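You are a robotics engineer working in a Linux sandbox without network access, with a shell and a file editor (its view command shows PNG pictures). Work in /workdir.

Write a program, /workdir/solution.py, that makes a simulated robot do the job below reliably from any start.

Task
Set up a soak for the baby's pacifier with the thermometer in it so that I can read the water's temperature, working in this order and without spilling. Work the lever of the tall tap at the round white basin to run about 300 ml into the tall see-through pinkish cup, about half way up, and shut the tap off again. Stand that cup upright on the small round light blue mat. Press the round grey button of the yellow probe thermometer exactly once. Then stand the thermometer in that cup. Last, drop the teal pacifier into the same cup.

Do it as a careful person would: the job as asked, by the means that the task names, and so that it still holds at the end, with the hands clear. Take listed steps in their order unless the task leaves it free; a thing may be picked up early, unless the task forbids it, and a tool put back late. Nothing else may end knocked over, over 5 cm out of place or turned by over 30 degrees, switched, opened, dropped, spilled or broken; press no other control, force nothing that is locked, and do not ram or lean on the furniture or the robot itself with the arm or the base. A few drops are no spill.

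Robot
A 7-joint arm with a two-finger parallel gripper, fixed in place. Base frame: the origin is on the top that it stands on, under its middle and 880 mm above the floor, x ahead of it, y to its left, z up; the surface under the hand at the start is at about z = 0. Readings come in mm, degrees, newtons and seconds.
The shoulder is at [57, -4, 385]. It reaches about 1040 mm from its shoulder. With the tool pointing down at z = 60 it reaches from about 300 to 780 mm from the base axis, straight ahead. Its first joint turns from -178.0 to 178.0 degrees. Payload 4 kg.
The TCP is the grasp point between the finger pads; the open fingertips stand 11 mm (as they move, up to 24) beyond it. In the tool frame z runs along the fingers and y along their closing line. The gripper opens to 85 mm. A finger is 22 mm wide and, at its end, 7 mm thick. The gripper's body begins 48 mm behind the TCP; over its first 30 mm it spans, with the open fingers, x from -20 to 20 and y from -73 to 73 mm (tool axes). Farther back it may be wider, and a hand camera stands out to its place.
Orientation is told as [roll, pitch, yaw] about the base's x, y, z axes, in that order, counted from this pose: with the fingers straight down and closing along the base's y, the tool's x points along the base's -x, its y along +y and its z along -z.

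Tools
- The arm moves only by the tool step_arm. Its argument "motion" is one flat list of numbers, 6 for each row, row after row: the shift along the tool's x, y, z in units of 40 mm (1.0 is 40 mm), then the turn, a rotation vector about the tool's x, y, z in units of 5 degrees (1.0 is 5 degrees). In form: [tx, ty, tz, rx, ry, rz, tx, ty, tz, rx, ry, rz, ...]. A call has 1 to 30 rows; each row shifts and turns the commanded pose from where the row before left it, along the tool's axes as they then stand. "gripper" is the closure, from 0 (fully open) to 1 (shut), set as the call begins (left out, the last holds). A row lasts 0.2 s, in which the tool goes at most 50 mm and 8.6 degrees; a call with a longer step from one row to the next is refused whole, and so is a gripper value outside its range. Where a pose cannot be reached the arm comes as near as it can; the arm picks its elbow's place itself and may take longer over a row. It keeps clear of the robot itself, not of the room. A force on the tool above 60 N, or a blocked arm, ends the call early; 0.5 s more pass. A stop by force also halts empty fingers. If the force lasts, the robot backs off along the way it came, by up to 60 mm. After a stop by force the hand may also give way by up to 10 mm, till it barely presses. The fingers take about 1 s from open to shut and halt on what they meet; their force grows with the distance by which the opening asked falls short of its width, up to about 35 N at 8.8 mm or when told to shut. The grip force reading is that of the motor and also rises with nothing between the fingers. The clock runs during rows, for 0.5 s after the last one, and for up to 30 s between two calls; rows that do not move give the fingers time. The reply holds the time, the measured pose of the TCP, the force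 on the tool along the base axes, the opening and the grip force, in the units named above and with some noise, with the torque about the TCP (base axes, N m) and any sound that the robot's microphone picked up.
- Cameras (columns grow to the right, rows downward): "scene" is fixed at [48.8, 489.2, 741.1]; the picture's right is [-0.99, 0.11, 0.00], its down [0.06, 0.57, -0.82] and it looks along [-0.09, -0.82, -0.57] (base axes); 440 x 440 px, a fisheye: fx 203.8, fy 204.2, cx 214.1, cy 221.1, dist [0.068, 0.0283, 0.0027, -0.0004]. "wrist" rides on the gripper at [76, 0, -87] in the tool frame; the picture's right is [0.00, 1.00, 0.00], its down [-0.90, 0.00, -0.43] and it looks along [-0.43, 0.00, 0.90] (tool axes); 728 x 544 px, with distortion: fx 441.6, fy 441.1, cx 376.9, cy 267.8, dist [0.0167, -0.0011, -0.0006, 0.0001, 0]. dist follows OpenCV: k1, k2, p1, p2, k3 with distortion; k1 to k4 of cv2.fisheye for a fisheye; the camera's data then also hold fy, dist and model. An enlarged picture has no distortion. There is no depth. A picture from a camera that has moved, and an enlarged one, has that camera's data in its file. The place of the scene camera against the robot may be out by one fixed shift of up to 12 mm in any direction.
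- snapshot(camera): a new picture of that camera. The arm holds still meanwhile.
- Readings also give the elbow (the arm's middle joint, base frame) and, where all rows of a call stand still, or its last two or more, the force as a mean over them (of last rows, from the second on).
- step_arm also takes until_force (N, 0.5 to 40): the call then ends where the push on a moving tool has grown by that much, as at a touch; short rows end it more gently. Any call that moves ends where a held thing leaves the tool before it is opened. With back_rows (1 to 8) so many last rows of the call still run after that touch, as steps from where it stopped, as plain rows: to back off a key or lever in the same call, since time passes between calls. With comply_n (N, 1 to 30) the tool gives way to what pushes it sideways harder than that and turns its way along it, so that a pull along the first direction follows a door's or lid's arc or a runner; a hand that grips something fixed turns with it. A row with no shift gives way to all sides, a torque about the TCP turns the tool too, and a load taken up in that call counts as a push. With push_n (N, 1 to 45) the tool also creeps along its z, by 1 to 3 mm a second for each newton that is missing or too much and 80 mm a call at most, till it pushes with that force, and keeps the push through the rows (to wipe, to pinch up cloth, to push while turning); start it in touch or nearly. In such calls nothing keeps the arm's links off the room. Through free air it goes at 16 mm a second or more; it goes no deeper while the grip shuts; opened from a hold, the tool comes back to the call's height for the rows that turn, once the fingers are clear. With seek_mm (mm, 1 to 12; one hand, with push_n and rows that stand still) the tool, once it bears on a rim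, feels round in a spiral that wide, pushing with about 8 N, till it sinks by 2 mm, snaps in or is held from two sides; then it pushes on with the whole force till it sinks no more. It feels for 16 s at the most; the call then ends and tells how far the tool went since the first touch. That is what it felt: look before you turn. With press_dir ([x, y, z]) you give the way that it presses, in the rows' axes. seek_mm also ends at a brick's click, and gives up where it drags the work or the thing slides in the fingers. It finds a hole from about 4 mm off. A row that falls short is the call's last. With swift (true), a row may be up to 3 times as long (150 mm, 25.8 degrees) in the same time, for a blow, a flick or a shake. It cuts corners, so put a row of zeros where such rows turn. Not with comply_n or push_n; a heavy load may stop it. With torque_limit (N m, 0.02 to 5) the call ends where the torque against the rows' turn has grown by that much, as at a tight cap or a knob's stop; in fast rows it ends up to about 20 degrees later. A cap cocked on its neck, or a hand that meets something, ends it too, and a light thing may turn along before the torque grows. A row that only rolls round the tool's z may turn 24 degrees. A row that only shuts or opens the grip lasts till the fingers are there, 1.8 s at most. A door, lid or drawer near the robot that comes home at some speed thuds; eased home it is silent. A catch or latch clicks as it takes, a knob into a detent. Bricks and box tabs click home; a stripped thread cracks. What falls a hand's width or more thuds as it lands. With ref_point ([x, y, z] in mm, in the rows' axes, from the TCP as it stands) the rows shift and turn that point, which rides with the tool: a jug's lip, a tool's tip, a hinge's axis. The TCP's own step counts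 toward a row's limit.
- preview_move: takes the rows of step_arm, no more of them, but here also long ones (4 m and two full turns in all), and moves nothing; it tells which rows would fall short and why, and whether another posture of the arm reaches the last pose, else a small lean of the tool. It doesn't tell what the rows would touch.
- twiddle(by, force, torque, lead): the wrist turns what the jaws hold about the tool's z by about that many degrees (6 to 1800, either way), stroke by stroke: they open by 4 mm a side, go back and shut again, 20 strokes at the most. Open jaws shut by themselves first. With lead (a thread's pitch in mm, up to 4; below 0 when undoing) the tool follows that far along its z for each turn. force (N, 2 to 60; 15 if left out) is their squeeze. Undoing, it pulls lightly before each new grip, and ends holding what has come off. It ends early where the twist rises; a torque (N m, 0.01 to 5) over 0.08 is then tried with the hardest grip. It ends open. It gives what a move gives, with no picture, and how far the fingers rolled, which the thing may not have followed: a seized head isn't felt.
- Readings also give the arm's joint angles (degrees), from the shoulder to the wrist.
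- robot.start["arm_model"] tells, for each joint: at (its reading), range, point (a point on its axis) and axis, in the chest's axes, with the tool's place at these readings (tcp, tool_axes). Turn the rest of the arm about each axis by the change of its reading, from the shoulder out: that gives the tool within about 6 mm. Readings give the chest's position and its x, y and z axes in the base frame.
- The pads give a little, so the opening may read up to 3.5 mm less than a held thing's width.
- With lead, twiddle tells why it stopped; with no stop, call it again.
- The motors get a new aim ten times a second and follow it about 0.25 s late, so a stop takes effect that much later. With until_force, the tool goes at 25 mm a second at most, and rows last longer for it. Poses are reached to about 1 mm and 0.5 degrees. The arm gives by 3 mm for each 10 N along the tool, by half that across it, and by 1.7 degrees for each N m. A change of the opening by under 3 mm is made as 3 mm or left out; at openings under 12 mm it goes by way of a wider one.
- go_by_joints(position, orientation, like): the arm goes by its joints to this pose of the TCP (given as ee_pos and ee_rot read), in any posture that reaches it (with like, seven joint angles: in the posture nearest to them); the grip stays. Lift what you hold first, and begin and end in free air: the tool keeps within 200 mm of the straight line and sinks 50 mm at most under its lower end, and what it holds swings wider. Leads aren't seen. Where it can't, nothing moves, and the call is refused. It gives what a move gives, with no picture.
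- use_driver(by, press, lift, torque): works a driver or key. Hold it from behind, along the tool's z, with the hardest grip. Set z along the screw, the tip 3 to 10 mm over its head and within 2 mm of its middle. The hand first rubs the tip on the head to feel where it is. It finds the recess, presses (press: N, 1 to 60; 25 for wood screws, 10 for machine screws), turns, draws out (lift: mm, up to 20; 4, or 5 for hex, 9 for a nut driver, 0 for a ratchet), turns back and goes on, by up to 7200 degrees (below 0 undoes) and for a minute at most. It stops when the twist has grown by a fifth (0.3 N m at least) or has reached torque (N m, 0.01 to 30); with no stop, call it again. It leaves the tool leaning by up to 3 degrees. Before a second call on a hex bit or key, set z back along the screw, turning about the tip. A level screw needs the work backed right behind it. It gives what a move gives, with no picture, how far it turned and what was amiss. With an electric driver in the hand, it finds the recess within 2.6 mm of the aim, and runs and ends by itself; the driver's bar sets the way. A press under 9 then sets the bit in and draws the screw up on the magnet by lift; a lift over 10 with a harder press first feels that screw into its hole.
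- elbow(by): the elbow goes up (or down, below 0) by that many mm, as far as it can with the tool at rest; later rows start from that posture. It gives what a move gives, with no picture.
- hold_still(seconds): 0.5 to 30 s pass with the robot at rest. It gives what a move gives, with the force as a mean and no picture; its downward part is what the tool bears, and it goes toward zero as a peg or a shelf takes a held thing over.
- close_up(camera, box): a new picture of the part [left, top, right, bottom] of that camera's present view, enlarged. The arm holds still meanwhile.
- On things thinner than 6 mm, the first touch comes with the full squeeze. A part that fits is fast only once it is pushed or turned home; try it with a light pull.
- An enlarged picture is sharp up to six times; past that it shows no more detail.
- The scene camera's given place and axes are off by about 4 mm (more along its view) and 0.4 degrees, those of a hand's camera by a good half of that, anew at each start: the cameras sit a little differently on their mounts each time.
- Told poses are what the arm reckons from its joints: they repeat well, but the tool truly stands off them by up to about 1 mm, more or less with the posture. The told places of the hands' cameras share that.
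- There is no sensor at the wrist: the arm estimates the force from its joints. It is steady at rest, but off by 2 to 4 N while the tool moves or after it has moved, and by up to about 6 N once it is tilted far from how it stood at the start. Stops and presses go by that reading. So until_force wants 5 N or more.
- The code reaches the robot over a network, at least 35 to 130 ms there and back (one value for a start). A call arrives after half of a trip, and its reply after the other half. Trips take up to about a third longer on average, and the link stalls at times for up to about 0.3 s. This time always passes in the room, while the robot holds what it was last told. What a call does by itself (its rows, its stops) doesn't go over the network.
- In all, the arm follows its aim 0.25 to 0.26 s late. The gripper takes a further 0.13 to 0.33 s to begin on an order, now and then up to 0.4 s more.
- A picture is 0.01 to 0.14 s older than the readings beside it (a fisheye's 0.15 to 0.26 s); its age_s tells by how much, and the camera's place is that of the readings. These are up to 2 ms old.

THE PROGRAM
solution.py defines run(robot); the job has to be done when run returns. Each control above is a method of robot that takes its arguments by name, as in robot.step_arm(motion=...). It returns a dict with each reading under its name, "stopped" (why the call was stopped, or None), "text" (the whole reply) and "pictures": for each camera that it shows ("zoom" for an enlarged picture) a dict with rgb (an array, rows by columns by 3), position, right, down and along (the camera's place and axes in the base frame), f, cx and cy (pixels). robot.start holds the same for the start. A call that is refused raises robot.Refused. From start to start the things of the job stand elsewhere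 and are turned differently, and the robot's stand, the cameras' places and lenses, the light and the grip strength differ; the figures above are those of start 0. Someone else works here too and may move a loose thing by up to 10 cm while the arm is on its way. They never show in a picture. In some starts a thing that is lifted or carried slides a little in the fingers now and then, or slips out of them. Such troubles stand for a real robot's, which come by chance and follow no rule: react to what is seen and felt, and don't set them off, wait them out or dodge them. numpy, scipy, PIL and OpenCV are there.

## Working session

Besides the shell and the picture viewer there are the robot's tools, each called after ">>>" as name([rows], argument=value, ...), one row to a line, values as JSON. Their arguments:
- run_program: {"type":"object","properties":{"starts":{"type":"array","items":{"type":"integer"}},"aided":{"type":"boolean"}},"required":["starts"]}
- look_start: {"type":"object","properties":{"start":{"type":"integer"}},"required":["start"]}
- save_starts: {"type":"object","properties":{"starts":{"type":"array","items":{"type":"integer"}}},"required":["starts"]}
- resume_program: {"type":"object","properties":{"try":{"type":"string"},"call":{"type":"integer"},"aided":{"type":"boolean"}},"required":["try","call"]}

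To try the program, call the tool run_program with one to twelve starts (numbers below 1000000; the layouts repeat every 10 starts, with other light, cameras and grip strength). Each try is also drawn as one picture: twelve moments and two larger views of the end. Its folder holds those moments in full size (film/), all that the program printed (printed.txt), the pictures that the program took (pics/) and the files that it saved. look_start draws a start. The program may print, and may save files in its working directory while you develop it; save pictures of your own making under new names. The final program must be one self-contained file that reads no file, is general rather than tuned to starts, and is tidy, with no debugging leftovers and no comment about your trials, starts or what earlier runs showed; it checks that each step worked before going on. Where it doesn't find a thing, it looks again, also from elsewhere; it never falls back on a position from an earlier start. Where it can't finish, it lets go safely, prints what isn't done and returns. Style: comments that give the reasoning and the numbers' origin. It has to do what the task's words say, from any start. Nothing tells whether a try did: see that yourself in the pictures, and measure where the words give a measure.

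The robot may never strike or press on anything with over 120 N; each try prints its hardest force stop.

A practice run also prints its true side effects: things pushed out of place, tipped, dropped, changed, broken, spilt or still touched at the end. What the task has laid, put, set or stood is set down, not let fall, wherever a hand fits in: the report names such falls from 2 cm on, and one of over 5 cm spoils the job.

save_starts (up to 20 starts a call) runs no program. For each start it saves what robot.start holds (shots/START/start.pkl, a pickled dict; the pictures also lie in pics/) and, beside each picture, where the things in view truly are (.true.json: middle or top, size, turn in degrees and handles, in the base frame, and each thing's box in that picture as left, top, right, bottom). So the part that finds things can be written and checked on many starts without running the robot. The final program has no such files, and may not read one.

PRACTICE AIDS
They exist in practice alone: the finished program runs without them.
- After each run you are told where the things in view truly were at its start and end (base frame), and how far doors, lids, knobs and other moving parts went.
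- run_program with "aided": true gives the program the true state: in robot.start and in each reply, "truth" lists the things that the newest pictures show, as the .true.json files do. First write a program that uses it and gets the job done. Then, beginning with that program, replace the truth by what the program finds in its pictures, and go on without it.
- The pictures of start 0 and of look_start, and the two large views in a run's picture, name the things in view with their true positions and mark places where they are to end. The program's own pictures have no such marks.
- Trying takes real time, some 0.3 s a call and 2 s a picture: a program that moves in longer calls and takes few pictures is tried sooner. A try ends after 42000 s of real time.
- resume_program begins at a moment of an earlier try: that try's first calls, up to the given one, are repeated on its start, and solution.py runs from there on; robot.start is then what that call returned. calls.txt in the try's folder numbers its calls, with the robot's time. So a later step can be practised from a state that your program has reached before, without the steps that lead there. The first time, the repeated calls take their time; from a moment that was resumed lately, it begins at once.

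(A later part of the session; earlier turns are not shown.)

```bash
cd /workdir; cat src/c_view.py src/d_find.py
```

```text
# ---------------------------------------------------------------- pictures

class View:
    """A wrist picture without distortion, in colours that do not depend on the light.

    Its images are NaN where the fingers hide the view.
    """

    def __init__(self, picture, arm):
        self.eye = picture["position"] + arm.axes @ arm.camera_shift
        self.axes = np.column_stack([picture["right"], picture["down"], picture["along"]])
        self.lens = np.array([[picture["f"], 0, picture["cx"]],
                              [0, picture.get("fy", picture["f"]), picture["cy"]], [0, 0, 1]])
        self.size = picture["rgb"].shape[1::-1]
        maps = cv2.initUndistortRectifyMap(self.lens, np.array(picture.get("dist", np.zeros(5))),
                                           None, self.lens, self.size, cv2.CV_32FC1)
        rgb = cv2.remap(cv2.GaussianBlur(np.float32(picture["rgb"]), (0, 0), 0.6), *maps,
                        cv2.INTER_LINEAR, borderValue=(np.nan,) * 3)
        self.unmasked = np.log(rgb.mean(axis=2) + 12)
        rgb[self.hand_mask(arm)] = np.nan
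        # Logarithms turn shade into an offset. The brighter, colourless part of any picture here
        # is white tile or basin, which gives the colour of the light.
        log = np.log(rgb + 12)
        seen = log[::3, ::3].reshape(-1, 3)
        seen = seen[(seen.max(axis=1) < np.log(262)) & (np.ptp(seen, axis=1) < 0.3)]
        bright = seen[seen.mean(axis=1) >= np.median(seen.mean(axis=1))]
        red, green, blue = np.moveaxis(log - np.median(bright, axis=0), -1, 0)
        self.light = (red + green + blue) / 3
        self.red = red - green    # above 0 toward red, below 0 toward teal
        self.blue = blue - green  # above 0 toward blue, below 0 toward yellow
        self.metal = -self.light / 4 - 10 * blur(self.blue, 1.0)  # nickel is 0.04 yellower than tile
        self.yellow = -self.blue - np.maximum(self.red, 0)  # leaves out wood and the brown floor

    def hand_mask(self, arm):
        """Where the fingers are: their outline in the tool frame, 2 mm too wide for mounting play."""
        mask = np.zeros(self.size[::-1], np.uint8)
        tip, half = finger_reach(arm.opening), arm.opening / 2
        for side in (-1, 1):
            pad = itertools.product((-12, 12), (half - 2, half + 9), (tip, tip - 42))
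            link = [(x, half + y, tip - back) for x in (-12, 9)
                    for y, back in ((9, 14), (15, 32), (-2, 42), (18, 50))]
            knuckle = [(x, y, z) for x in (-20, 19) for y, z in
                       ((half - 1, tip - 44), (half + 16, tip - 46), (14, -58), (70, -62))]
            for part in (list(pad), link, knuckle):
                corners = arm.position + (np.array(part) * [1, side, 1]) @ arm.axes.T
                cv2.fillConvexPoly(mask, cv2.convexHull(np.int32(self.project(corners))), 1)
        return mask > 0

    def project(self, points):
        local = (points - self.eye) @ self.axes @ self.lens.T
        return np.clip(local[..., :2] / np.maximum(local[..., 2:], 1.0), -5000, 5000)

    def rays(self, pixels):
        """Directions through pixels, scaled to 1 along the view."""
        pixels = np.concatenate([pixels, np.ones_like(pixels)[..., :1]], axis=-1)
        return pixels @ (self.axes @ np.linalg.inv(self.lens)).T

    def on_plane(self, pixels, z):
        rays = self.rays(pixels)
        return self.eye + rays * (z - self.eye[2]) / np.minimum(rays[..., 2:], -1e-3)

    def sample(self, image, points):
        """Values of one of this view's images where it shows these points; NaN where it does not."""
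        pixels = self.project(points).reshape(-1, 2)
        padded = np.zeros((-(-len(pixels) // 1024) * 1024, 2), np.float32)  # remap wants short rows
        padded[:len(pixels)] = pixels
        values = cv2.remap(image, padded.reshape(-1, 1024, 2), None, cv2.INTER_LINEAR,
                           borderValue=np.nan)
        return values.ravel()[:len(pixels)].reshape(points.shape[:-1])


def blur(image, sigma):
    """A Gaussian mean that leaves NaNs out."""
    known = np.isfinite(image)
    weight = cv2.GaussianBlur(np.float32(known), (0, 0), sigma)
    return cv2.GaussianBlur(np.where(known, image, 0), (0, 0), sigma) / np.maximum(weight, 1e-3)


def edge_points(views):
    """Points in space on the edges that five pictures show: one, and two pairs on either side of it.

    Level planes are swept from the floor up; an edge lies on the plane on which the pictures agree.
    Of each pair the better match counts, as an edge may be hidden from one side.
    """
    first = views[0]
    details = [np.float32(v.light - blur(v.light, 3)) for v in views]  # without the moving shadows
    detail = np.nan_to_num(details[0])
    slope = np.hypot(*np.gradient(cv2.GaussianBlur(first.light, (0, 0), 1.0)))
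    rows, columns = np.nonzero(slope[::2, ::2] > 0.012)
    rows, columns = 2 * rows, 2 * columns
    # Even steps in 1/distance are even steps in the picture: about half a pixel each.
    heights = first.eye[2] - 1 / np.linspace(1 / 1500, 1 / max(first.eye[2] - 270, 170), 160)
    costs = np.empty((len(heights), len(rows)), np.float32)
    to_rays = first.axes @ np.linalg.inv(first.lens)
    for k, z in enumerate(heights):
        mismatch = []
        for view, other in zip(views[1:], details[1:]):
            plane = np.eye(3) + np.outer(first.eye - view.eye, UP) / (z - first.eye[2])
            warped = cv2.warpPerspective(other, view.lens @ view.axes.T @ plane @ to_rays, first.size,
                                         flags=cv2.INTER_LINEAR | cv2.WARP_INVERSE_MAP, borderValue=np.nan)
            hidden = np.isnan(warped)
            warped[hidden] = -detail[hidden]
            unlike = cv2.blur((warped - detail) ** 2, (7, 7))[rows, columns]
            mismatch.append(unlike / (cv2.blur(warped ** 2 + detail ** 2, (7, 7))[rows, columns] + 1e-5))
        costs[k] = np.minimum(*mismatch[:2]) + np.minimum(*mismatch[2:])
    best, lowest = costs.argmin(axis=0), costs.min(axis=0)
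    rival = np.where(np.abs(np.arange(len(heights))[:, None] - best) > 6, costs, 4).min(axis=0)
    sure = (lowest < 0.3) & (rival > 1.5 * lowest + 0.12)
    points = first.on_plane(np.c_[columns, rows][sure], heights[best[sure], None])
    # A false match stands alone, a true one among its neighbours along the edge.
    company = cKDTree(points).query_ball_point(points, 9.0, return_length=True)
    return points[(points[:, 2] > 12) & (company >= 8)]

# ---------------------------------------------------------------- finding things
# Each finder gives a score of up to 1: the share of the thing's outline that the picture bears out.

# `angle` is the azimuth of the thing's long way. One that has fallen on its side has a `roll` about that.
Sighting = namedtuple("Sighting", "place score angle roll", defaults=[0.0, 0.0])
ROUND = heading(np.arange(0, 360, 7.5))


def best_of(sightings):
    return max(sightings, key=lambda sighting: sighting.score, default=Sighting(np.zeros(3), 0.0))


def contrast(view, image, points, outward, width, full):
    """Mean over an outline of how much `image` is higher inside it; `full` is a clear step."""
    inside, outside = (view.sample(image, points + side * width * outward) for side in (-1, 1))
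    return np.nan_to_num(np.tanh((inside - outside) / full)).mean(axis=-1)


def climb(score, start, spans):
    """Best parameters near `start`: a grid round the best so far, finer in each round.

    The first span is a length. Outlines are probed half that wide, and 1.5 mm at the last.
    """
    best, spans = np.array(start, float), np.array(spans, float)
    grid = np.array(list(itertools.product((0, -0.5, 0.5, -1, 1), repeat=len(best))))
    while True:
        trials = best + grid * spans
        scores = score(trials, max(spans[0] / 2, 1.5))
        best = trials[np.argmax(scores)]
        if spans[0] < 0.6:
            return best, scores.max()
        spans *= 0.6


def search(view, score, step, near=None):
    """Best place (x, y) on the counter for a round thing, anywhere in reach or `near` a point."""
    middle, half = (np.zeros(2), 1100) if near is None else (near[:2], 140)
    ticks = np.arange(-half, half, step)
    places = middle + np.stack(np.meshgrid(ticks, ticks), -1).reshape(-1, 2)
    pixels = view.project(raised(places, 0)[:, 0])
    places = places[np.all((pixels > 0) & (pixels < view.size), axis=1)
                    & (level_distance(places, middle) < half)]
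    if not len(places):
        return middle, 0.0
    scores = np.concatenate([score(part, step) for part in np.array_split(places, len(places) // 4000 + 1)])
    fits = []
    for _ in range(3):
        fits.append(climb(score, places[np.argmax(scores)], [step, step]))
        scores[level_distance(places, fits[-1][0]) < 40] = -1
    return max(fits, key=lambda fit: fit[1])


def raised(places, z):
    """Rows of (x, y, ...) as points at a height, shaped to have an outline added."""
    return np.c_[places[:, :2], np.full(len(places), z)][:, None]


def camera_shift(views, arm):
    """How far the camera sits from its told place (tool frame), by where the open fingers show.

    The last view is from the arm's present pose. The brightest of all leaves only the fingers dark.
    """
    dark = -np.fmax.reduce([view.unmasked for view in views])
    half, tip = arm.opening / 2, finger_reach(arm.opening)
    edges = [((8.3, half + 1.5, tip), (8.3, half + 6, tip), (0.8, 0, 0.6)),  # from, to, outward
             ((6, half, tip), (-7, half, tip), (0, -1, 0)),
             ((-11.3, half, tip - 5), (-11.3, half, tip - 30), (0, -1, 0))]
    points = np.vstack([np.linspace(a, b, 10) for a, b, _ in edges])
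    outward = np.repeat([edge[2] for edge in edges], 10, axis=0)
    points, outward = (np.vstack([v, v * [1, -1, 1]]) for v in (points, outward))

    def score(shifts, width):
        seen = arm.position + (points - shifts[:, None]) @ arm.axes.T
        return contrast(views[-1], dark, seen, outward @ arm.axes.T, width / 3, 1.0)

    return climb(score, np.zeros(3), [6, 6, 6])


def find_drain(view):
    """The drain: a dark disc on a plain white floor, with the basin's rim round it."""
    light = blur(view.light, 1.5)

    def score(places, width):
        middle = raised(places, DRAIN_HEIGHT)
        dark = contrast(view, -light, middle + DRAIN_R * ROUND[::2], ROUND[::2], max(width, 3), 0.25)
        floor = view.sample(light, middle + np.vstack([r * ROUND[::2] for r in (32, 48)]))
        plain = np.nan_to_num(np.exp(-floor.std(axis=1) / 0.15))
        return dark * plain

    place, strength = search(view, score, 7)
    rim = [view.sample(light, at_height(place, BASIN_HEIGHT) + (BASIN_R + d) * ROUND) for d in (-8, 0, 8)]
    marked = np.mean(np.ptp(rim, axis=0) > 0.05)
    return Sighting(at_height(place, 0), strength * min(1.0, 2 * marked))


def tube_score(view, middle, along, radius, width, sides=(-1, 1)):
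    """Outline of tubes of brushed nickel, which is darker and yellower than wall and basin.

    Of a tube that runs upward, side 1 is the right one.
    """
    right = np.cross(middle - view.eye, along)
    right /= np.linalg.norm(right, axis=-1, keepdims=True)
    return np.mean([contrast(view, view.metal, middle + radius * side * right, side * right, width, 0.3)
                    for side in sides], axis=0)


def tap_score(view, frames, width):
    """How well the tap above the basin's rim fits, for rows of the basin's (x, y, azimuth)."""
    rods = TAP_TUBES[1:] + [(LEVER_PIVOT + np.outer([0.3, 0.95], LEVER_PIN), LEVER_R)]
    lines = [polyline(corners, 10.0) for corners, _ in rods]
    radii = np.vstack([np.full((len(line), 1), rod[1]) for line, rod in zip(lines, rods)])
    along = np.vstack([np.gradient(line, axis=0) for line in lines])
    axes = Rotation.from_euler("z", frames[:, 2:], degrees=True).as_matrix().transpose(0, 2, 1)
    return tube_score(view, raised(frames, 0) + np.vstack(lines) @ axes, along @ axes, radii, width)


def fit_basin(views, start, spans):
    """The basin's frame, from the drain and the tap."""
    def score(frames, width):
        drain = raised(frames, DRAIN_HEIGHT) + DRAIN_R * ROUND
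        return np.mean([0.7 * tap_score(v, frames, width)
                        + 0.3 * contrast(v, -v.light, drain, ROUND, width, 0.3) for v in views], axis=0)

    frame, strength = climb(score, start, spans)
    return Basin(*frame), strength


def find_basin(view, drain):
    """Try the tap on all sides of the drain, then fit the whole."""
    frames = np.c_[np.tile(drain[:2], (360, 1)), np.arange(-180, 180)]
    return fit_basin([view], frames[np.argmax(tap_score(view, frames, 6))], [8, 8, 2])


def find_lever(view, basin):
    """Pivot and angle of a lever that is about shut.

    The pin's left edge may lie in front of the riser, so only its right edge counts, and the
    riser only from where it shows above the pin.
    """
    riser, riser_r = basin.to_base(np.linspace((0, -250, 205), (0, -250, 275), 12)), TAP_TUBES[1][1]

    def score(rows, width):  # rows hold a shift away from the wall, and the angle
        shift = rows[:, None, :1] * basin.axes[:, 1]
        pins = Rotation.from_euler("x", -rows[:, 1:], degrees=True).apply(LEVER_PIN)[:, None] @ basin.axes.T
        pin = basin.to_base(LEVER_PIVOT) + shift + np.linspace(0.35, 0.92, 12)[:, None] * pins
        return (tube_score(view, riser + shift, UP, riser_r, width)
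                + tube_score(view, pin, pins, LEVER_R, width, sides=[1])) / 2

    rows = np.array(list(itertools.product(np.arange(-10, 11, 2.0), np.arange(-2, 7, 2.0))))
    (shift, angle), strength = climb(score, rows[np.argmax(score(rows, 3))], [3, 3])
    return Sighting(basin.to_base(LEVER_PIVOT + [0, shift, 0]), strength, angle)


def cup_outline(view, feet):
    """The cup's silhouette: its foot where the wall faces the camera, elsewhere its rim."""
    foot = feet + CUP_FOOT_R * ROUND
    normal = ROUND - UP * (CUP_RIM_R - CUP_FOOT_R) / CUP_HEIGHT
    facing = np.sum(normal * (view.eye - foot), axis=-1, keepdims=True) > 0
    return np.where(facing, foot, feet + CUP_RIM_R * ROUND + CUP_HEIGHT * UP)


def pinkness(view):
    """The cup tints what is behind it pink by 0.05 to 0.15; the room's other pink things have 0.3.

    Teal and yellow are levelled off, so that they do not pass for the cup's surround.
    """
    return np.maximum(blur(view.red + view.blue, 1.5), -0.04) + 0 * view.light


def find_cup(view, near=None):
    """Middle of the upright cup's foot, on the counter or as high as `near`."""
    pink, foot_z = pinkness(view), 0.0 if near is None else near[2]

    def score(places, width):
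        feet = raised(places, foot_z)
        too_pink = (view.sample(pink, feet + lathe([(25, 10), (30, 120)], 40)) > 0.21).mean(axis=1)
        return contrast(view, pink, cup_outline(view, feet), ROUND, max(width, 4), 0.04) - too_pink

    place, strength = search(view, score, 8, near)
    return Sighting(at_height(place, foot_z), strength)


def pale_teal(view):
    """Near 1 for the mat's light blue-green, which is paler than the teal things."""
    return np.exp(-((view.red + 0.33) / 0.22) ** 2)


def find_mat(view, near=None):
    """Middle of the bare mat's top."""
    colour = pale_teal(view)

    def score(places, width):
        middle = raised(places, MAT_HEIGHT)
        filled = np.nan_to_num(view.sample(colour, middle + 20 * ROUND[::4])).mean(axis=1)
        return filled * contrast(view, colour, middle + MAT_R * ROUND, ROUND, width, 0.3)

    place, strength = search(view, score, 8, near)
    return Sighting(at_height(place, MAT_HEIGHT), strength)


def find_mat_under(view, foot):
    """Middle of the mat under or beside the cup, by the third or more of its edge that still shows."""
    colour = pale_teal(view)
    cv2.fillConvexPoly(colour, cv2.convexHull(np.int32(view.project(foot + CUP_POINTS))), np.nan)

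    def score(places, width):
        middle = raised(places, MAT_HEIGHT)
        shown = np.isfinite(view.sample(colour, middle + (MAT_R - width) * ROUND)).mean(axis=1)
        return contrast(view, colour, middle + MAT_R * ROUND, ROUND, width, 0.3) / np.maximum(shown, 1 / 3)

    place, strength = search(view, score, 4, foot)
    return Sighting(at_height(place, MAT_HEIGHT), strength)


def blobs(view, mask, z, smallest, largest):
    """The mask's patches of a given area (mm2), each as its pixels' points on the level z."""
    labels, _ = ndimage.label(mask)
    for number, box in enumerate(ndimage.find_objects(labels), 1):
        rows, columns = np.nonzero(labels[box] == number)
        points = view.on_plane(np.c_[columns + box[1].start, rows + box[0].start], z)
        depth = (points - view.eye) @ view.axes[:, 2]
        area = np.sum((depth / view.lens[0, 0]) ** 2 * depth / (view.eye[2] - z))
        if smallest < area < largest:
            yield points


def thermometer_score(view, origins, axes, roll, width):
    """How well the thermometer fits, for rows of its middle and its level axes (along, across, up)."""
    def place(points):
        return origins[:, None] + np.asarray(points, float) @ axes.transpose(0, 2, 1)

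    rolled = turn([1, 0, 0], roll)
    _, wide, high = np.abs(rolled @ [0, BODY_HALF_WIDTH, BODY_HALF_THICKNESS])
    # The body's outline, but for where the display lies across it. Its edges are rounded by 2 mm.
    side = [((u, v * wide, 0), (0, v, 0)) for u in (-80, -72, -64, -56, -48, -17, -10) for v in (-1, 1)]
    side += [((u, v * wide, 0), (d, 0, 0)) for u, d in zip(BODY_ENDS, (-1, 1)) for v in (-0.65, -0.35, 0.35, 0.65)]
    points, outward = place([s[0] for s in side]), place([s[1] for s in side]) - origins[:, None]
    facing = np.sum(outward * (view.eye - points), axis=-1, keepdims=True) > 0
    body = contrast(view, view.yellow, points + np.where(facing, -1, 1) * (high - 2) * UP, outward, width, 0.2)
    outward = ROUND[::4] @ rolled.T @ axes.transpose(0, 2, 1)
    edge = place([rolled @ (BUTTON - 2 * UP)]) + BUTTON_R * outward
    button = contrast(view, -view.yellow, edge, outward, min(width, 3), 0.2)
    rod = place([(u, 0, 0) for u in range(5, 80, 8)])
    probe = np.minimum(*(contrast(view, -view.light, rod + 3 * across, across, 3, 0.2)
                         for across in (axes[:, None, :, 1], -axes[:, None, :, 1])))
    return 0.7 * body + 0.2 * button + 0.1 * probe


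def fit_thermometer(view, patch, roll):
    """The thermometer at a yellow patch, which is its whole body or the longer part up to the display."""
    height = BODY_HALF_WIDTH if roll else BODY_HALF_THICKNESS

    def score(rows, width):  # rows hold the middle of the body, which the pictures fix best, and the angle
        axes = Rotation.from_euler("z", rows[:, 2:], degrees=True).as_matrix()
        origins = raised(rows, height)[:, 0] - np.mean(BODY_ENDS) * axes[..., 0]
        return thermometer_score(view, origins, axes, roll, width)

    rows = np.array([[*(patch + shift * heading(a))[:2], a] for a in range(0, 360, 10) for shift in (0, 9, 18)])
    fit = climb(score, rows[np.argmax(score(rows, 5))], [8, 8, 8])
    # Where the button does not show, only the thin probe tells the ends apart, and only in a close fit.
    row, strength = max(fit, climb(score, fit[0] + [0, 0, 180], [4, 4, 4]), key=lambda fit: fit[1])
    return Sighting(at_height(row, height) - np.mean(BODY_ENDS) * heading(row[2]), strength, row[2], roll)


def find_thermometer(view, near=None):
    """The lying thermometer's middle, and the azimuth toward its tip."""
    # The body is 0.6 yellow, but only 0.17 where a lamp glares on it.
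    patches = [patch for least in (0.35, 0.12) for patch in blobs(view, view.yellow > least, 12, 400, 3500)]
    return best_of(fit_thermometer(view, patch.mean(axis=0), roll) for patch in patches for roll in (0, 90, -90))


def thermometer_face(view, middles, axes, width=0.0):
    """What a picture shows on and round the thermometer's upper face: 1 for yellow, else 0."""
    face = np.array(list(itertools.product(np.arange(-95, 5, 1.5), np.arange(-19.5, 20, 1.5), [6.0])))
    yellow = blur(np.clip(view.yellow / 0.6, 0, 1), 1 + 2 * width) + 0 * view.light
    return view.sample(yellow, middles[:, None] + face @ axes.transpose(0, 2, 1))


def fit_held_thermometer(first, first_pose, view, pose):
    """The held thermometer's pose (middle, axes) near `pose`, by its looks in a first picture.

    Between the pads it can only slide in their plane and turn about the closing line.
    """
    middle, axes = pose

    def poses(rows):  # shifts along it and out of its display, and a turn about the grip
        turned = axes @ Rotation.from_euler("y", rows[:, 2:], degrees=True).as_matrix()
        return middle + rows[:, :2] @ axes[:, ::2].T + GRIP_AT * (axes - turned)[..., 0], turned

    def score(rows, width):
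        looks = thermometer_face(first, first_pose[0][None], first_pose[1][None], width - 1.5)
        unlike = np.ma.masked_invalid(thermometer_face(view, *poses(rows), width - 1.5) - looks) ** 2
        return 1 - unlike.mean(axis=1).filled(1) / np.nanvar(looks)

    row, strength = max((climb(score, [0, 0, angle], [10, 8, 10]) for angle in (0, -20, 20)),
                        key=lambda fit: fit[1])
    middles, turned = poses(row[None])
    return (middles[0], turned[0]), strength


def shield_angle(view, middle):
    """The azimuth of the long way of the pacifier's oval shield, whose outline the teat partly hides."""
    def score(rows, width):
        axes = Rotation.from_euler("z", -rows[:, 2:], degrees=True).as_matrix()
        outline = raised(rows, SHIELD_HEIGHT) + SHIELD_RADII * ROUND @ axes
        return contrast(view, -view.red, outline, ROUND @ axes, width, 0.2)

    fits = [climb(score, [*middle[:2], angle], [6, 6, 30]) for angle in (0, 60, 120)]
    return max(fits, key=lambda fit: fit[1])[0][2]


def find_pacifier(view, near=None):
    """The teat's bulb: a round cream patch over the teal shield, or beside it if the pacifier has fallen over."""
    teal = blur(view.red, 1.0) + 0 * view.light < -0.45
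    cream = (blur(view.blue, 1.0) < -0.16) & (view.red > -0.1)
    shields = [patch.mean(axis=0) for patch in blobs(view, teal, SHIELD_RADII[1], 20, 1400)
               if np.ptp(patch, axis=0).max() < 55]

    def score(places, width):
        return contrast(view, -view.blue, raised(places, BULB_HEIGHT) + BULB_R * ROUND, ROUND, 4, 0.15)

    fits = []
    for patch in blobs(view, cream, BULB_HEIGHT, 70, 700):
        standing = patch.mean(axis=0)
        place, roundness = climb(score, standing[:2], [4, 4])
        lying = view.on_plane(view.project(at_height(place, BULB_HEIGHT)), BULB_R)
        beside = [shield for shield in shields if level_distance(shield, lying) < BULB_HEIGHT + 6]
        # The thermometer is twice as yellow as the bulb, and the jewellery is much darker.
        blue, light = (view.sample(image, at_height(place, BULB_HEIGHT) + BULB_R / 2 * ROUND).mean()
                       for image in (view.blue, view.light))
        if not (beside and blue > -0.4 and light > -1.4):
            continue
        # The teat hides a third of the shield that it stands on.
        if np.mean(view.sample(np.float32(teal), at_height(place, SHIELD_HEIGHT) + 11 * ROUND) > 0.5) > 0.3:
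            fits.append(Sighting(standing, roundness, shield_angle(view, standing)))
        else:
            fits.append(Sighting(lying, roundness, azimuth_of(np.mean(beside, axis=0) - lying) - 90, 90))
    return best_of(fits)


def water_level(view, foot):
    """Height of the water above the cup's foot: its surface is a disc darker and bluer than the cup."""
    wet = -blur(view.red, 1.0) * 3 - view.light

    def score(levels, width):
        radii = cup_radius(levels[:, :1, None]) - CUP_WALL
        return contrast(view, wet, foot + levels[:, :1, None] * UP + radii * ROUND, ROUND, width, 0.3)

    levels = np.arange(CUP_FLOOR, CUP_HEIGHT)[:, None]
    level, strength = climb(score, levels[np.argmax(score(levels, 2.5))], [3])
    return level[0], strength


def display_is_lit(view, thermometer):
    """The digits glow cyan on a black field; they cover about a quarter of it."""
    field = DISPLAY + np.array(list(itertools.product(np.arange(-7, 7, 0.5), np.arange(-15, 15, 0.5), [0])))
    points = thermometer.place + field @ turn(UP, thermometer.angle).T
    return np.mean((view.sample(view.red, points) < -0.15) & (view.sample(view.light, points) > -0.9)) > 0.04


def pacifier_colours(view):
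    """Broad patches of the shield's teal or the teat's cream: not the digits, nor a fringe of yellow."""
    teal, cream = (view.red < -0.4) & (view.light < -0.3), (view.blue < -0.1) & (view.blue > -0.4)
    return ndimage.binary_opening(teal, np.ones((5, 5))) | ndimage.binary_opening(cream, np.ones((5, 5)))


def coloured_lumps(views, colour, foot, heights):
    """Lumps of points in and round the cup, 4 mm apart, that have a colour in every one of the views."""
    ticks = np.arange(-88, 89, 4.0)
    points = foot + np.stack(np.meshgrid(ticks, ticks, np.arange(*heights, 4.0)), axis=-1)
    shown = np.all([view.sample(np.float32(colour(view)), points) > 0.5 for view in views], axis=0)
    labels, count = ndimage.label(ndimage.binary_dilation(shown, iterations=2))  # bridges the display
    return [points[shown & (labels == number)] for number in range(1, count + 1)]
```

```bash
cd /workdir; cat src/e_grips.py
```

```text
# ---------------------------------------------------------------- how things are held
# A way is a list of tool poses joined by straight moves. Each planner offers many ways, and a cost
# for each; the arm picks the cheapest that is in reach and clear.

CUP_POINTS = lathe([(0, 0), (CUP_FOOT_R, 0), (CUP_RIM_R, CUP_HEIGHT)])
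THERMOMETER_POINTS = np.vstack([polyline([(BODY_ENDS[0], y, 9), (BODY_ENDS[1], y, 9)], 7) for y in (-14, 0, 14)]
                               + [polyline([np.zeros(3), TIP], 7)])
PACIFIER_POINTS = lathe([(32, -20), (20, -12), (BULB_R, BULB_R)])  # from the bulb; the ring is at any side
CUP_TILT = 48.0        # the spout is up to 950 away: pointing outward keeps the elbow bent by 45
THERMOMETER_TILTS = (15, 22, 8, 0, 30, -8, -15, -22)  # of the hand, toward the tip
CARRY_GAP = 40.0       # under the cup's foot; the cup can slide down by 25 and still be held
BASIN_DOOR = np.array([-55.0, -15.0, 0.0])  # from here the cup goes in under the spout


def lifted(pose, height):
    return pose[0] + height * UP, pose[1]


def backed(pose, distance):
    return pose[0] - distance * pose[1][:, 2], pose[1]


def swung(pose, pivot, axis, angle):
    return pivot + turn(axis, angle) @ (pose[0] - pivot), turn(axis, angle) @ pose[1]


def fingertips_at(point, axes, opening):
    return point - finger_reach(opening) * axes[:, 2], axes


def pinch(point, axes, width, lowest):
    """Pose with the pads on either side of a point and their lowest corner at the height `lowest`."""
    tips_z = lowest + 11 * abs(axes[2, 0]) + (width / 2 + 7) * abs(axes[2, 1])  # a fingertip is 22 by 7
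    return fingertips_at(point + axes[:, 2] * (tips_z - point[2]) / axes[2, 2], axes, width)


def cup_grip(foot, azimuth):
    """The cup is wider than the hand opens, so its left wall is pinched at the rim, along its slope.

    The inner pad spans a chord 6 mm inside the rim, and its middle is 2 mm ahead of the TCP.
    """
    slope = np.degrees(np.arctan((CUP_RIM_R - CUP_FOOT_R) / CUP_HEIGHT))
    return (foot + (CUP_RIM_R - 6) * heading(azimuth + 90) - 2 * heading(azimuth) + (CUP_HEIGHT - 12) * UP,
            tool_axes(azimuth, CUP_TILT, -slope))


def about_radial(place, sides=(0, 12, -12, 25, -25, 45, -45, 70, -70, 100, -100)):
    """Azimuths round the one from the robot to a place, each with its cost."""
    return [(azimuth_of(place) + side, abs(side) / 8) for side in sides]


def ways_to_cup(cup):
    grips = [(cup_grip(cup.place, azimuth), cost) for azimuth, cost in about_radial(cup.place)]
    return [[lifted(grip, 75), grip] for grip, _ in grips], [cost for _, cost in grips]


def ways_to_carry(start, facing, goal, room):
    """The cup goes just over whatever stands on its way, so that it has not far to fall if it slips.

    The hand turns evenly from the azimuth it is `facing`. The last pose is 25 mm above the goal.
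    """
    basin, feet = room.basin, np.zeros((0, 3))
    if level_distance(start, goal) > 60:
        door = [basin.to_base(BASIN_DOOR)] if basin.holds(start) != basin.holds(goal) else []
        feet = polyline([start, *door, goal], 30)
        feet[:, 2] = room.highest_near(feet, CUP_RIM_R + 30) + CARRY_GAP
    ways, costs = [], []
    for (azimuth, cost), extra in itertools.product(about_radial(goal), (0, 40, 80)):
        azimuths = np.linspace(facing, facing + (azimuth - facing + 180) % 360 - 180, len(feet))
        way = [cup_grip(foot + (0 if basin.holds(foot) else extra) * UP, a) for foot, a in zip(feet, azimuths)]
        ways.append(way + [cup_grip(goal + 25 * UP, azimuth)])
        costs.append(cost + extra / 8)
    return ways, costs


def ways_to_button(thermometer):
    """Shut fingertips on the button; where the hand has to tilt, their lower edge."""
    button = thermometer.place + turn(UP, thermometer.angle) @ BUTTON
    options = list(itertools.product((0, 45, -45, 90, -90, 180), (0, 10, -10, 20, -20, 30)))
    ways = []
    for side, tilt in options:
        axes = tool_axes(thermometer.angle + 180 + side, tilt)
        touch = fingertips_at(button + 9 * np.sign(tilt) * axes[:, 0], axes, 0)
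        ways.append([lifted(touch, 45), touch])
    return ways, [abs(side) / 15 + abs(tilt) for side, tilt in options]


def ways_to_thermometer(thermometer):
    """Fingers across the body near its end, and the camera beyond that end, where it will be on top.

    The more the hand points toward the tip now, the more it can point down at the cup later.
    """
    grip = thermometer.place + GRIP_AT * heading(thermometer.angle)
    grips = [pinch(grip, tool_axes(thermometer.angle + 180, -tilt), 2 * BODY_HALF_WIDTH, 3)
             for tilt in THERMOMETER_TILTS]
    return [[lifted(g, 50), g] for g in grips], [(tilt - 15) ** 2 / 20 for tilt in THERMOMETER_TILTS]


def ways_to_lay_flat(thermometer):
    """A thermometer on its side is pinched between button and display, and tipped onto its back if that can be.

    It would balance at 27 degrees, so from 40 it falls flat when the fingers leave it.
    """
    along = heading(thermometer.angle)
    middle = thermometer.place + (np.mean(BODY_ENDS) - 2) * along
    ways, costs = [], []
    for tilt, (tipping, cost) in itertools.product(THERMOMETER_TILTS, ((-40, 0), (40, 30))):
        grip = pinch(middle, tool_axes(thermometer.angle + 180, -tilt), 2 * BODY_HALF_THICKNESS, BODY_HALF_WIDTH)
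        tipped = lifted(swung(grip, at_height(middle, 0), along, tipping * np.sign(thermometer.roll)), 6)
        ways.append([lifted(grip, 45), grip, tipped, backed(tipped, 30)])
        costs.append(cost + abs(tilt) / 4)
    return ways, costs


def ways_into_cup(foot, held):
    """The tip goes down the cup's middle; then the body leans on the far rim, display upward.

    `held` is the thermometer's (middle, axes) in the tool frame. It meets the rim at a lean of 14.
    A hand that ends up level would touch the near rim, unless it stays 15 mm back and 10 higher.
    """
    endings = ((13, 0, 0, 0), (6, 0, 0, 14), (13, 15, 10, 20))  # lean, back, higher, cost
    ways, costs = [], []
    for (azimuth, cost), (lean, back, higher, extra) in itertools.product(about_radial(foot), endings):
        hanging = np.column_stack([-UP, heading(azimuth - 90), -heading(azimuth)])
        tips = [(CUP_HEIGHT + 35) * UP, 30 * UP, (CUP_FLOOR + 5 + higher) * UP - back * heading(azimuth)]
        way = []
        for tip, angle in zip(tips, (6, 6, lean)):
            axes = turn(heading(azimuth + 90), angle) @ hanging @ held[1].T
            way.append((foot + tip - axes @ (held[0] + held[1] @ TIP), axes))
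        ways.append(way + [backed(lifted(way[-1], 45), 55)])
        costs.append(cost + extra)
    return ways, costs


def ways_to_pacifier(pacifier):
    """The teat can be taken from any side, and aslant. Between basin and bottles few of these fit.

    The fingertips stay above the shield. If that stands on edge, they close along it and do not lean over it.
    """
    outward = azimuth_of(pacifier.place)
    to_shield, lowest = (heading(pacifier.angle + 90), 3) if pacifier.roll else (np.zeros(3), SHIELD_HEIGHT + 6)
    ways, costs = [], []
    leans = (0, 5, -5, 10, -10, 20, -20)
    for side, tilt, lean in itertools.product(range(-180, 180, 10), range(-20, 46, 5), leans):
        axes = tool_axes(outward + side, tilt, lean)
        grip = pinch(pacifier.place - 3 * to_shield, axes, 12, lowest)
        _, across, along = to_shield @ axes
        ways.append([backed(grip, 42), grip])
        costs.append(abs(side) / 24 + abs(tilt) / 4 + lean ** 2 / 50 + 200 * across ** 2 + 150 * max(-along, 0))
    return ways, costs


def ways_to_drop(foot, away, held):
    """The pacifier goes just inside the rim, 10 mm off the middle and `away` from the thermometer.

    `held` is its (bulb, axes) in the tool frame, x along the shield. The thermometer leaves a gap of
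    44 mm: the shield's length passes that, but shield and ring together would jam in it.
    """
    bulb = foot + 10 * heading(away) + (CUP_HEIGHT + 12) * UP
    ways, costs = [], []
    for side, tilt in itertools.product(range(0, 360, 20), (0, 15, -15, 30, -30)):
        axes = turn(UP, away + side) @ held[1].T @ turn([0, 1, 0], tilt)
        drop = (bulb - axes @ held[0], axes)
        ways.append([lifted(drop, 100), drop])
        costs.append(60 * heading(side)[1] ** 2 + abs(tilt) / 3)
    return ways, costs


def ways_to_lever(lever, basin):
    """The pin is taken from the side, 68 mm up and in the middle of the pads, which close along its path.

    From 25 degrees to the front, the camera sees the pin clear of the riser.
    """
    pin = lever.place + basin.axes @ turn([1, 0, 0], -lever.angle) @ LEVER_PIN * 68 / LEVER_PIN[2]
    options = list(itertools.product((-25, -15, -35, -5), (62, 54, 70)))
    grips = [backed((pin, tool_axes(basin.azimuth + side, tilt)), 12) for side, tilt in options]
    return ([[backed(g, 90), g] for g in grips],
            [1.5 * abs(side + 25) + abs(tilt - 62) / 2 for side, tilt in options])
```

```bash
cd /workdir; sed -n 1,290p src/f_job.py
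```

```text
# ---------------------------------------------------------------- the job

# For each loose thing: its finder, the score that counts as found (other things in this room score
# less), its shape, the distance and slant of a close look, and the openings that show it is held.
Thing = namedtuple("Thing", "find enough points distance slant widths")
THINGS = {
    "cup": Thing(find_cup, 0.52, CUP_POINTS, 360, 25, (3, 18)),
    "mat": Thing(find_mat, 0.42, lathe([(0, 0), (MAT_R, 0)]), 330, 15, None),
    "thermometer": Thing(find_thermometer, 0.53, THERMOMETER_POINTS, 280, 5, (23, 33)),
    "pacifier": Thing(find_pacifier, 0.5, PACIFIER_POINTS, 300, 10, (5, 22)),
}
# Middles of pictures (basin's frame) that together cover the counter between the basin and the robot.
COUNTER_PARTS = [(-270, -120, 0), (-200, 200, 0), (-500, 110, 0)]
MORE_PARTS = [(-170, -220, 0), (-600, 220, 0), (-380, -200, 0), (-60, 120, 0), (-620, -20, 0), (-330, 60, 0)]

WANTED_ML, CLOSE_ENOUGH_ML = 300.0, 22.0
TAP_ANGLE, USUAL_FLOW = 12.0, 18.0  # a gentle stream, and about how many ml a second that gives
TAP_RAMP = 1.3                      # seconds' worth of water that runs while opening and shutting
ON_MAT, STILL_ON_MAT = 8.0, 14.0    # the mat is 10 wider than the cup's foot; a look may be 5 off
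ATTEMPTS = 6                        # at each step of the job


class Job:
    def __init__(self, robot):
        self.robot, self.room = robot, Room()
        self.arm = Arm(robot, self.room)
        self.seen = {}         # name: the newest Sighting
        self.view = None       # the picture of the newest Sighting
        self.holding = None    # the name of what is in the hand, and the way by which it was taken
        self.way_out = []      # poses that lead back into free air
        self.lever = None      # the shut lever, as last seen
        self.tap_open = False  # until a picture has shown the lever shut again
        self.pressed = False

    # ------------------------------------------------------------ looking

    def survey(self):
        """Find the basin from high up, then learn what stands on the counter."""
        arm, room = self.arm, self.room
        views = [View(self.robot.start["pictures"]["wrist"], arm)]
        ahead = azimuth_of(arm.position - arm.model.points[1])
        for side in (0, -50, 50, -100, 100):
            try:  # upper arm upright and hand straight down: the highest view there is
                arm.swing(np.array([ahead + side, -3, 0, 85, 0, 83, np.copysign(160, arm.joints[6])]))
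            except self.robot.Refused:
                continue
            views.append(arm.look())
            drain = find_drain(views[-1])
            if drain.score < 0.65:
                continue
            views.append(arm.look_at(drain.place + 200 * UP, 560, 38))
            arm.camera_shift = camera_shift(views, arm)[0]
            view = arm.look()
            drain = find_drain(view)
            basin, score = find_basin(view, drain.place)
            if drain.score > 0.65 and score > 0.5:
                break
        else:
            raise Failed("the basin and its tap were not found")
        room.set_basin(basin)
        beside = arm.look_at(basin.to_base([0, -160, 240]), 450, 50, basin.azimuth - 50)
        room.set_basin(fit_basin([view, beside], [*basin.origin[:2], basin.azimuth], [5, 5, 1.5])[0])
        for part in COUNTER_PARTS:
            self.scan(room.basin.to_base(part), 540, THINGS)
        room.floor = 0.0

    def scan(self, target, distance, wanted=()):
        """Five pictures, from which the room learns what stands there. Of each wanted thing the best sight is kept."""
        views = self.arm.look_from_above(target, distance, (None, 0, 90, 180, 270), 45)
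        self.room.add_edges(edge_points([views[i] for i in (0, 1, 3, 2, 4)]))
        for name, view in itertools.product(wanted, views[:3]):
            sighting = THINGS[name].find(view)
            if sighting.score > (self.seen[name].score if name in self.seen else THINGS[name].enough):
                self.seen[name] = sighting
        for name, sighting in self.seen.items():
            self.note(name, sighting)

    def note(self, name, sighting):
        if name == "cup":
            on_mat = "mat" in self.seen and level_distance(sighting.place, self.seen["mat"].place) < 30
            ground = BASIN_FLOOR if self.room.basin.holds(sighting.place) else MAT_HEIGHT * on_mat
            sighting = sighting._replace(place=at_height(sighting.place, ground))
        self.seen[name] = sighting
        self.room.set_thing(name, sighting.place + THINGS[name].points @ turn(UP, sighting.angle).T)
        return sighting

    def spot(self, name, view, near=None):
        """The thing as this picture shows it, or None."""
        sighting = THINGS[name].find(view, near)
        expected = near is not None and level_distance(sighting.place, near) < 20  # then less proof will do
        if sighting.score < THINGS[name].enough * (0.8 if expected else 1.0):
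            return None
        self.view = view
        return self.note(name, sighting)

    def look_closely(self, name):
        """Look where the thing last was; if it does not show, from either side and farther off."""
        thing, last = THINGS[name], self.seen[name].place
        middle = last + thing.points[:, 2].mean() * UP
        # In the basin the tap is in the way from above, and the water's level shows best aslant.
        slant = 45 if self.room.basin.holds(last) else thing.slant
        for side, farther in ((0, 0), (50, 90), (-50, 90)):
            try:
                view = self.arm.look_at(middle, thing.distance + farther, slant, azimuth_of(last) + side)
            except NoWay:
                continue
            if self.spot(name, view, last):
                return self.seen[name]
        return None

    def locate(self, name):
        """Where the thing is now. Someone may have moved it, so the whole counter is searched if need be."""
        if name in self.seen and self.look_closely(name):
            return self.seen[name]
        for side, part in itertools.product((0, -40), COUNTER_PARTS + MORE_PARTS):
            middle = self.room.basin.to_base(part)
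            try:
                view = self.arm.look_at(middle, 480, 5, azimuth_of(middle) + side)
            except NoWay:
                continue
            if self.spot(name, view) and self.look_closely(name):
                return self.seen[name]
        raise Failed(f"the {name} was not found")

    def coloured_in_cup(self, colour, heights):
        """Points of the largest thing of a colour in the cup, by two pictures from 120 mm apart; or None."""
        foot = self.seen["cup"].place
        views = self.arm.look_from_above(foot + 100 * UP, 300, azimuth_of(foot) + np.array([90, -90]), 60)
        for lump in sorted(coloured_lumps(views, colour, foot, heights), key=len, reverse=True):
            middle = np.median(lump, axis=0) - foot
            # The smallest thing, the teat, fills about 100 points.
            if len(lump) >= 50 and np.hypot(*middle[:2]) < cup_radius(middle[2]) - 5:
                return lump
        return None

    def thermometer_in_cup(self):
        """Points of the yellow body where it stands in the cup, or None if it does not."""
        body = self.coloured_in_cup(lambda view: view.yellow > 0.35, (80, 185))
        if body is not None:
            self.seen.pop("thermometer", None)
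            self.room.set("thermometer", body)
        return body

    def pacifier_in_cup(self):
        return self.coloured_in_cup(pacifier_colours, (0, CUP_HEIGHT)) is not None

    # ------------------------------------------------------------ taking and letting go

    def come_over(self, name, ways_to, opening):
        """Bring the open hand to the first pose of a way to a thing. Returns that way, fitted to a look from there."""
        arm, room, before = self.arm, self.room, None
        check = dict(opening=opening, ignore=(name, "counter"))
        for _ in range(4):
            first = self.locate(name)
            if room.crowded(first.place):  # from farther off, tall things hide their own far sides
                self.scan(first.place, 380)
            ways, costs = ways_to(first)
            eyes = np.array([p + axes @ CAMERA_AT for (p, axes), *_ in ways])
            costs = costs + 10 * room.hides(first.place, eyes, check["ignore"])
            try:
                chosen = arm.reach(ways, costs, f"the {name}", **check)
            except NoWay:  # low edges may be false and the hand's spheres are 5 too wide, so feel the way
                room.forget_low_edges(first.place)
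                chosen = arm.reach(ways, costs, f"the {name}", gap=-5, **check)
            self.way_out = [arm.entry]
            # A thing that does not show from here, but twice from farther off in one place, is just hidden.
            stayed = before is not None and level_distance(first.place, before.place) < 4
            second = self.spot(name, arm.look(), first.place) or (first if stayed else None)
            if second:
                way = ways_to(second)[0][chosen]
                if np.linalg.norm(way[0][0] - ways[chosen][0][0]) < 8:  # else its clearance is in doubt
                    arm.move(*way[0])
                    self.way_out = [way[0], arm.entry]
                    return way
            self.back_out()
            before = first
        raise Failed(f"the {name} was never where it had just been seen")

    def back_out(self, speed=150.0):
        while self.way_out:
            pose = self.way_out.pop(0)
            if np.linalg.norm(pose[0] - self.arm.position) > 5:
                self.arm.move(*pose, speed=speed)

    def has_hold(self, name):
        low, high = THINGS[name].widths
        return low < self.arm.opening < high

    def take(self, name, ways_to, opening):
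        """Close the hand on a thing. Returns the thing's place and axes in the tool frame."""
        arm = self.arm
        way = self.come_over(name, ways_to, opening)
        if arm.feel(*way[-1], force=8) and np.linalg.norm(arm.position - way[-1][0]) > 4:
            raise Failed(f"the fingers met something on their way to the {name}")
        arm.grip(0)
        if not self.has_hold(name):
            width = arm.opening
            arm.grip(opening)
            raise Failed(f"the fingers closed to {width:.0f} mm, so not on the {name}")
        self.holding = name, way, opening
        thing = self.seen[name]
        held = arm.axes.T @ (thing.place - arm.position), arm.axes.T @ turn(UP, thing.angle)
        points = held[0] + THINGS[name].points @ held[1].T
        points = points[np.unique(np.round(points / 16), axis=0, return_index=True)[1]]
        arm.load = np.c_[points, np.full(len(points), 5.0)]
        self.room.forget(name)
        return held

    def check_hold(self):
        if not self.has_hold(self.holding[0]):
            raise Failed(f"the {self.holding[0]} has slipped out of the fingers")

    def release(self, way_out):
        self.arm.grip(self.holding[2])
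        self.holding, self.arm.load, self.way_out = None, NO_LOAD, way_out
        self.back_out()

    def set_down(self, pose):
        """Lower what is held till it bears. If that is early, a second touch has to confirm it."""
        arm = self.arm
        for _ in range(4):
            height = arm.position[2]
            touched = arm.feel(*lifted(pose, -10), speed=15, force=6)
            self.check_hold()
            if touched and (arm.position[2] < pose[0][2] + 3 or height - arm.position[2] < 2):
                return
            if not touched:
                break
        raise Failed(f"the {self.holding[0]} did not come to stand where it should")

    def put_back(self):
        """Lay what is held where it was taken from."""
        arm, (name, way, _) = self.arm, self.holding
        self.back_out()
        if name == "cup":
            return self.carry_cup(self.seen["cup"].place)
        arm.reach([way], [0], f"put the {name} back", gap=-20, load=NO_LOAD)
        arm.feel(*way[-1])
        self.release([way[0], arm.entry])

    def recover(self):
        """After a failure: put back what is still held, get into free air, and see that the tap is shut."""
        arm = self.arm
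        arm.failed_goals += [arm.goal] if arm.goal else []
        if self.holding:
            name = self.holding[0]
            try:
                arm.grip(0)
                self.check_hold()
                self.put_back()
            except Failed:
                under = self.held_cup()[0] if name == "cup" else arm.position
                self.seen[name] = self.seen[name]._replace(place=at_height(under, self.seen[name].place[2]))
                if self.holding and self.has_hold(name):  # no way back, so straight down till it bears
                    arm.feel(at_height(arm.position, 20))
                    arm.grip(self.holding[2])
                # Straight up, till the fingers are well above the rim of a cup that stands under them.
                self.way_out = [(at_height(arm.position, max(arm.position[2], 210)), arm.axes)]
            self.holding, arm.load = None, NO_LOAD
            self.note(name, self.seen[name])
        self.back_out()
        self.make_sure_tap_is_shut()

    # ------------------------------------------------------------ the cup

    def held_cup(self):
        """The held cup's foot if it hangs as it was meant to, and the azimuth of the grip."""
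        grip, axes = cup_grip(np.zeros(3), 0)
        turned = self.arm.axes @ axes.T
        return self.arm.position - turned @ grip, azimuth_of(turned[:, 0])

    def carry_cup(self, goal):
        """Carry the held cup, upright, to stand at `goal`; or as near to that as the basin's rim allows."""
        arm, basin = self.arm, self.room.basin
        stand, near = basin.beside(goal, 2), basin.beside(goal, 16)
        ways, costs = ways_to_carry(*self.held_cup(), near, self.room)
        *way, (low, axes) = arm.choose(ways, costs, "carry the cup")
        if way:
            arm.glide(way, speed=150)
            self.check_hold()
        self.way_out = way[-1:]
        # The pinch may turn the cup toward the fingers' line, and they then close further. For each mm that
        # they are under 10.8 apart, its foot has swung about 7 mm ahead. It also hangs 3 mm to the left.
        facing = self.held_cup()[1]
        low = low - 7 * np.clip(10.8 - arm.opening, 0, 3.5) * heading(facing) - 3 * heading(facing + 90)
        if arm.feel(low, axes, force=8):
            raise Failed("the cup met something on its way down")
        inward = stand - near
        if inward.any() and arm.feel(low + inward, speed=10):  # the rim is nearer than it looked
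```

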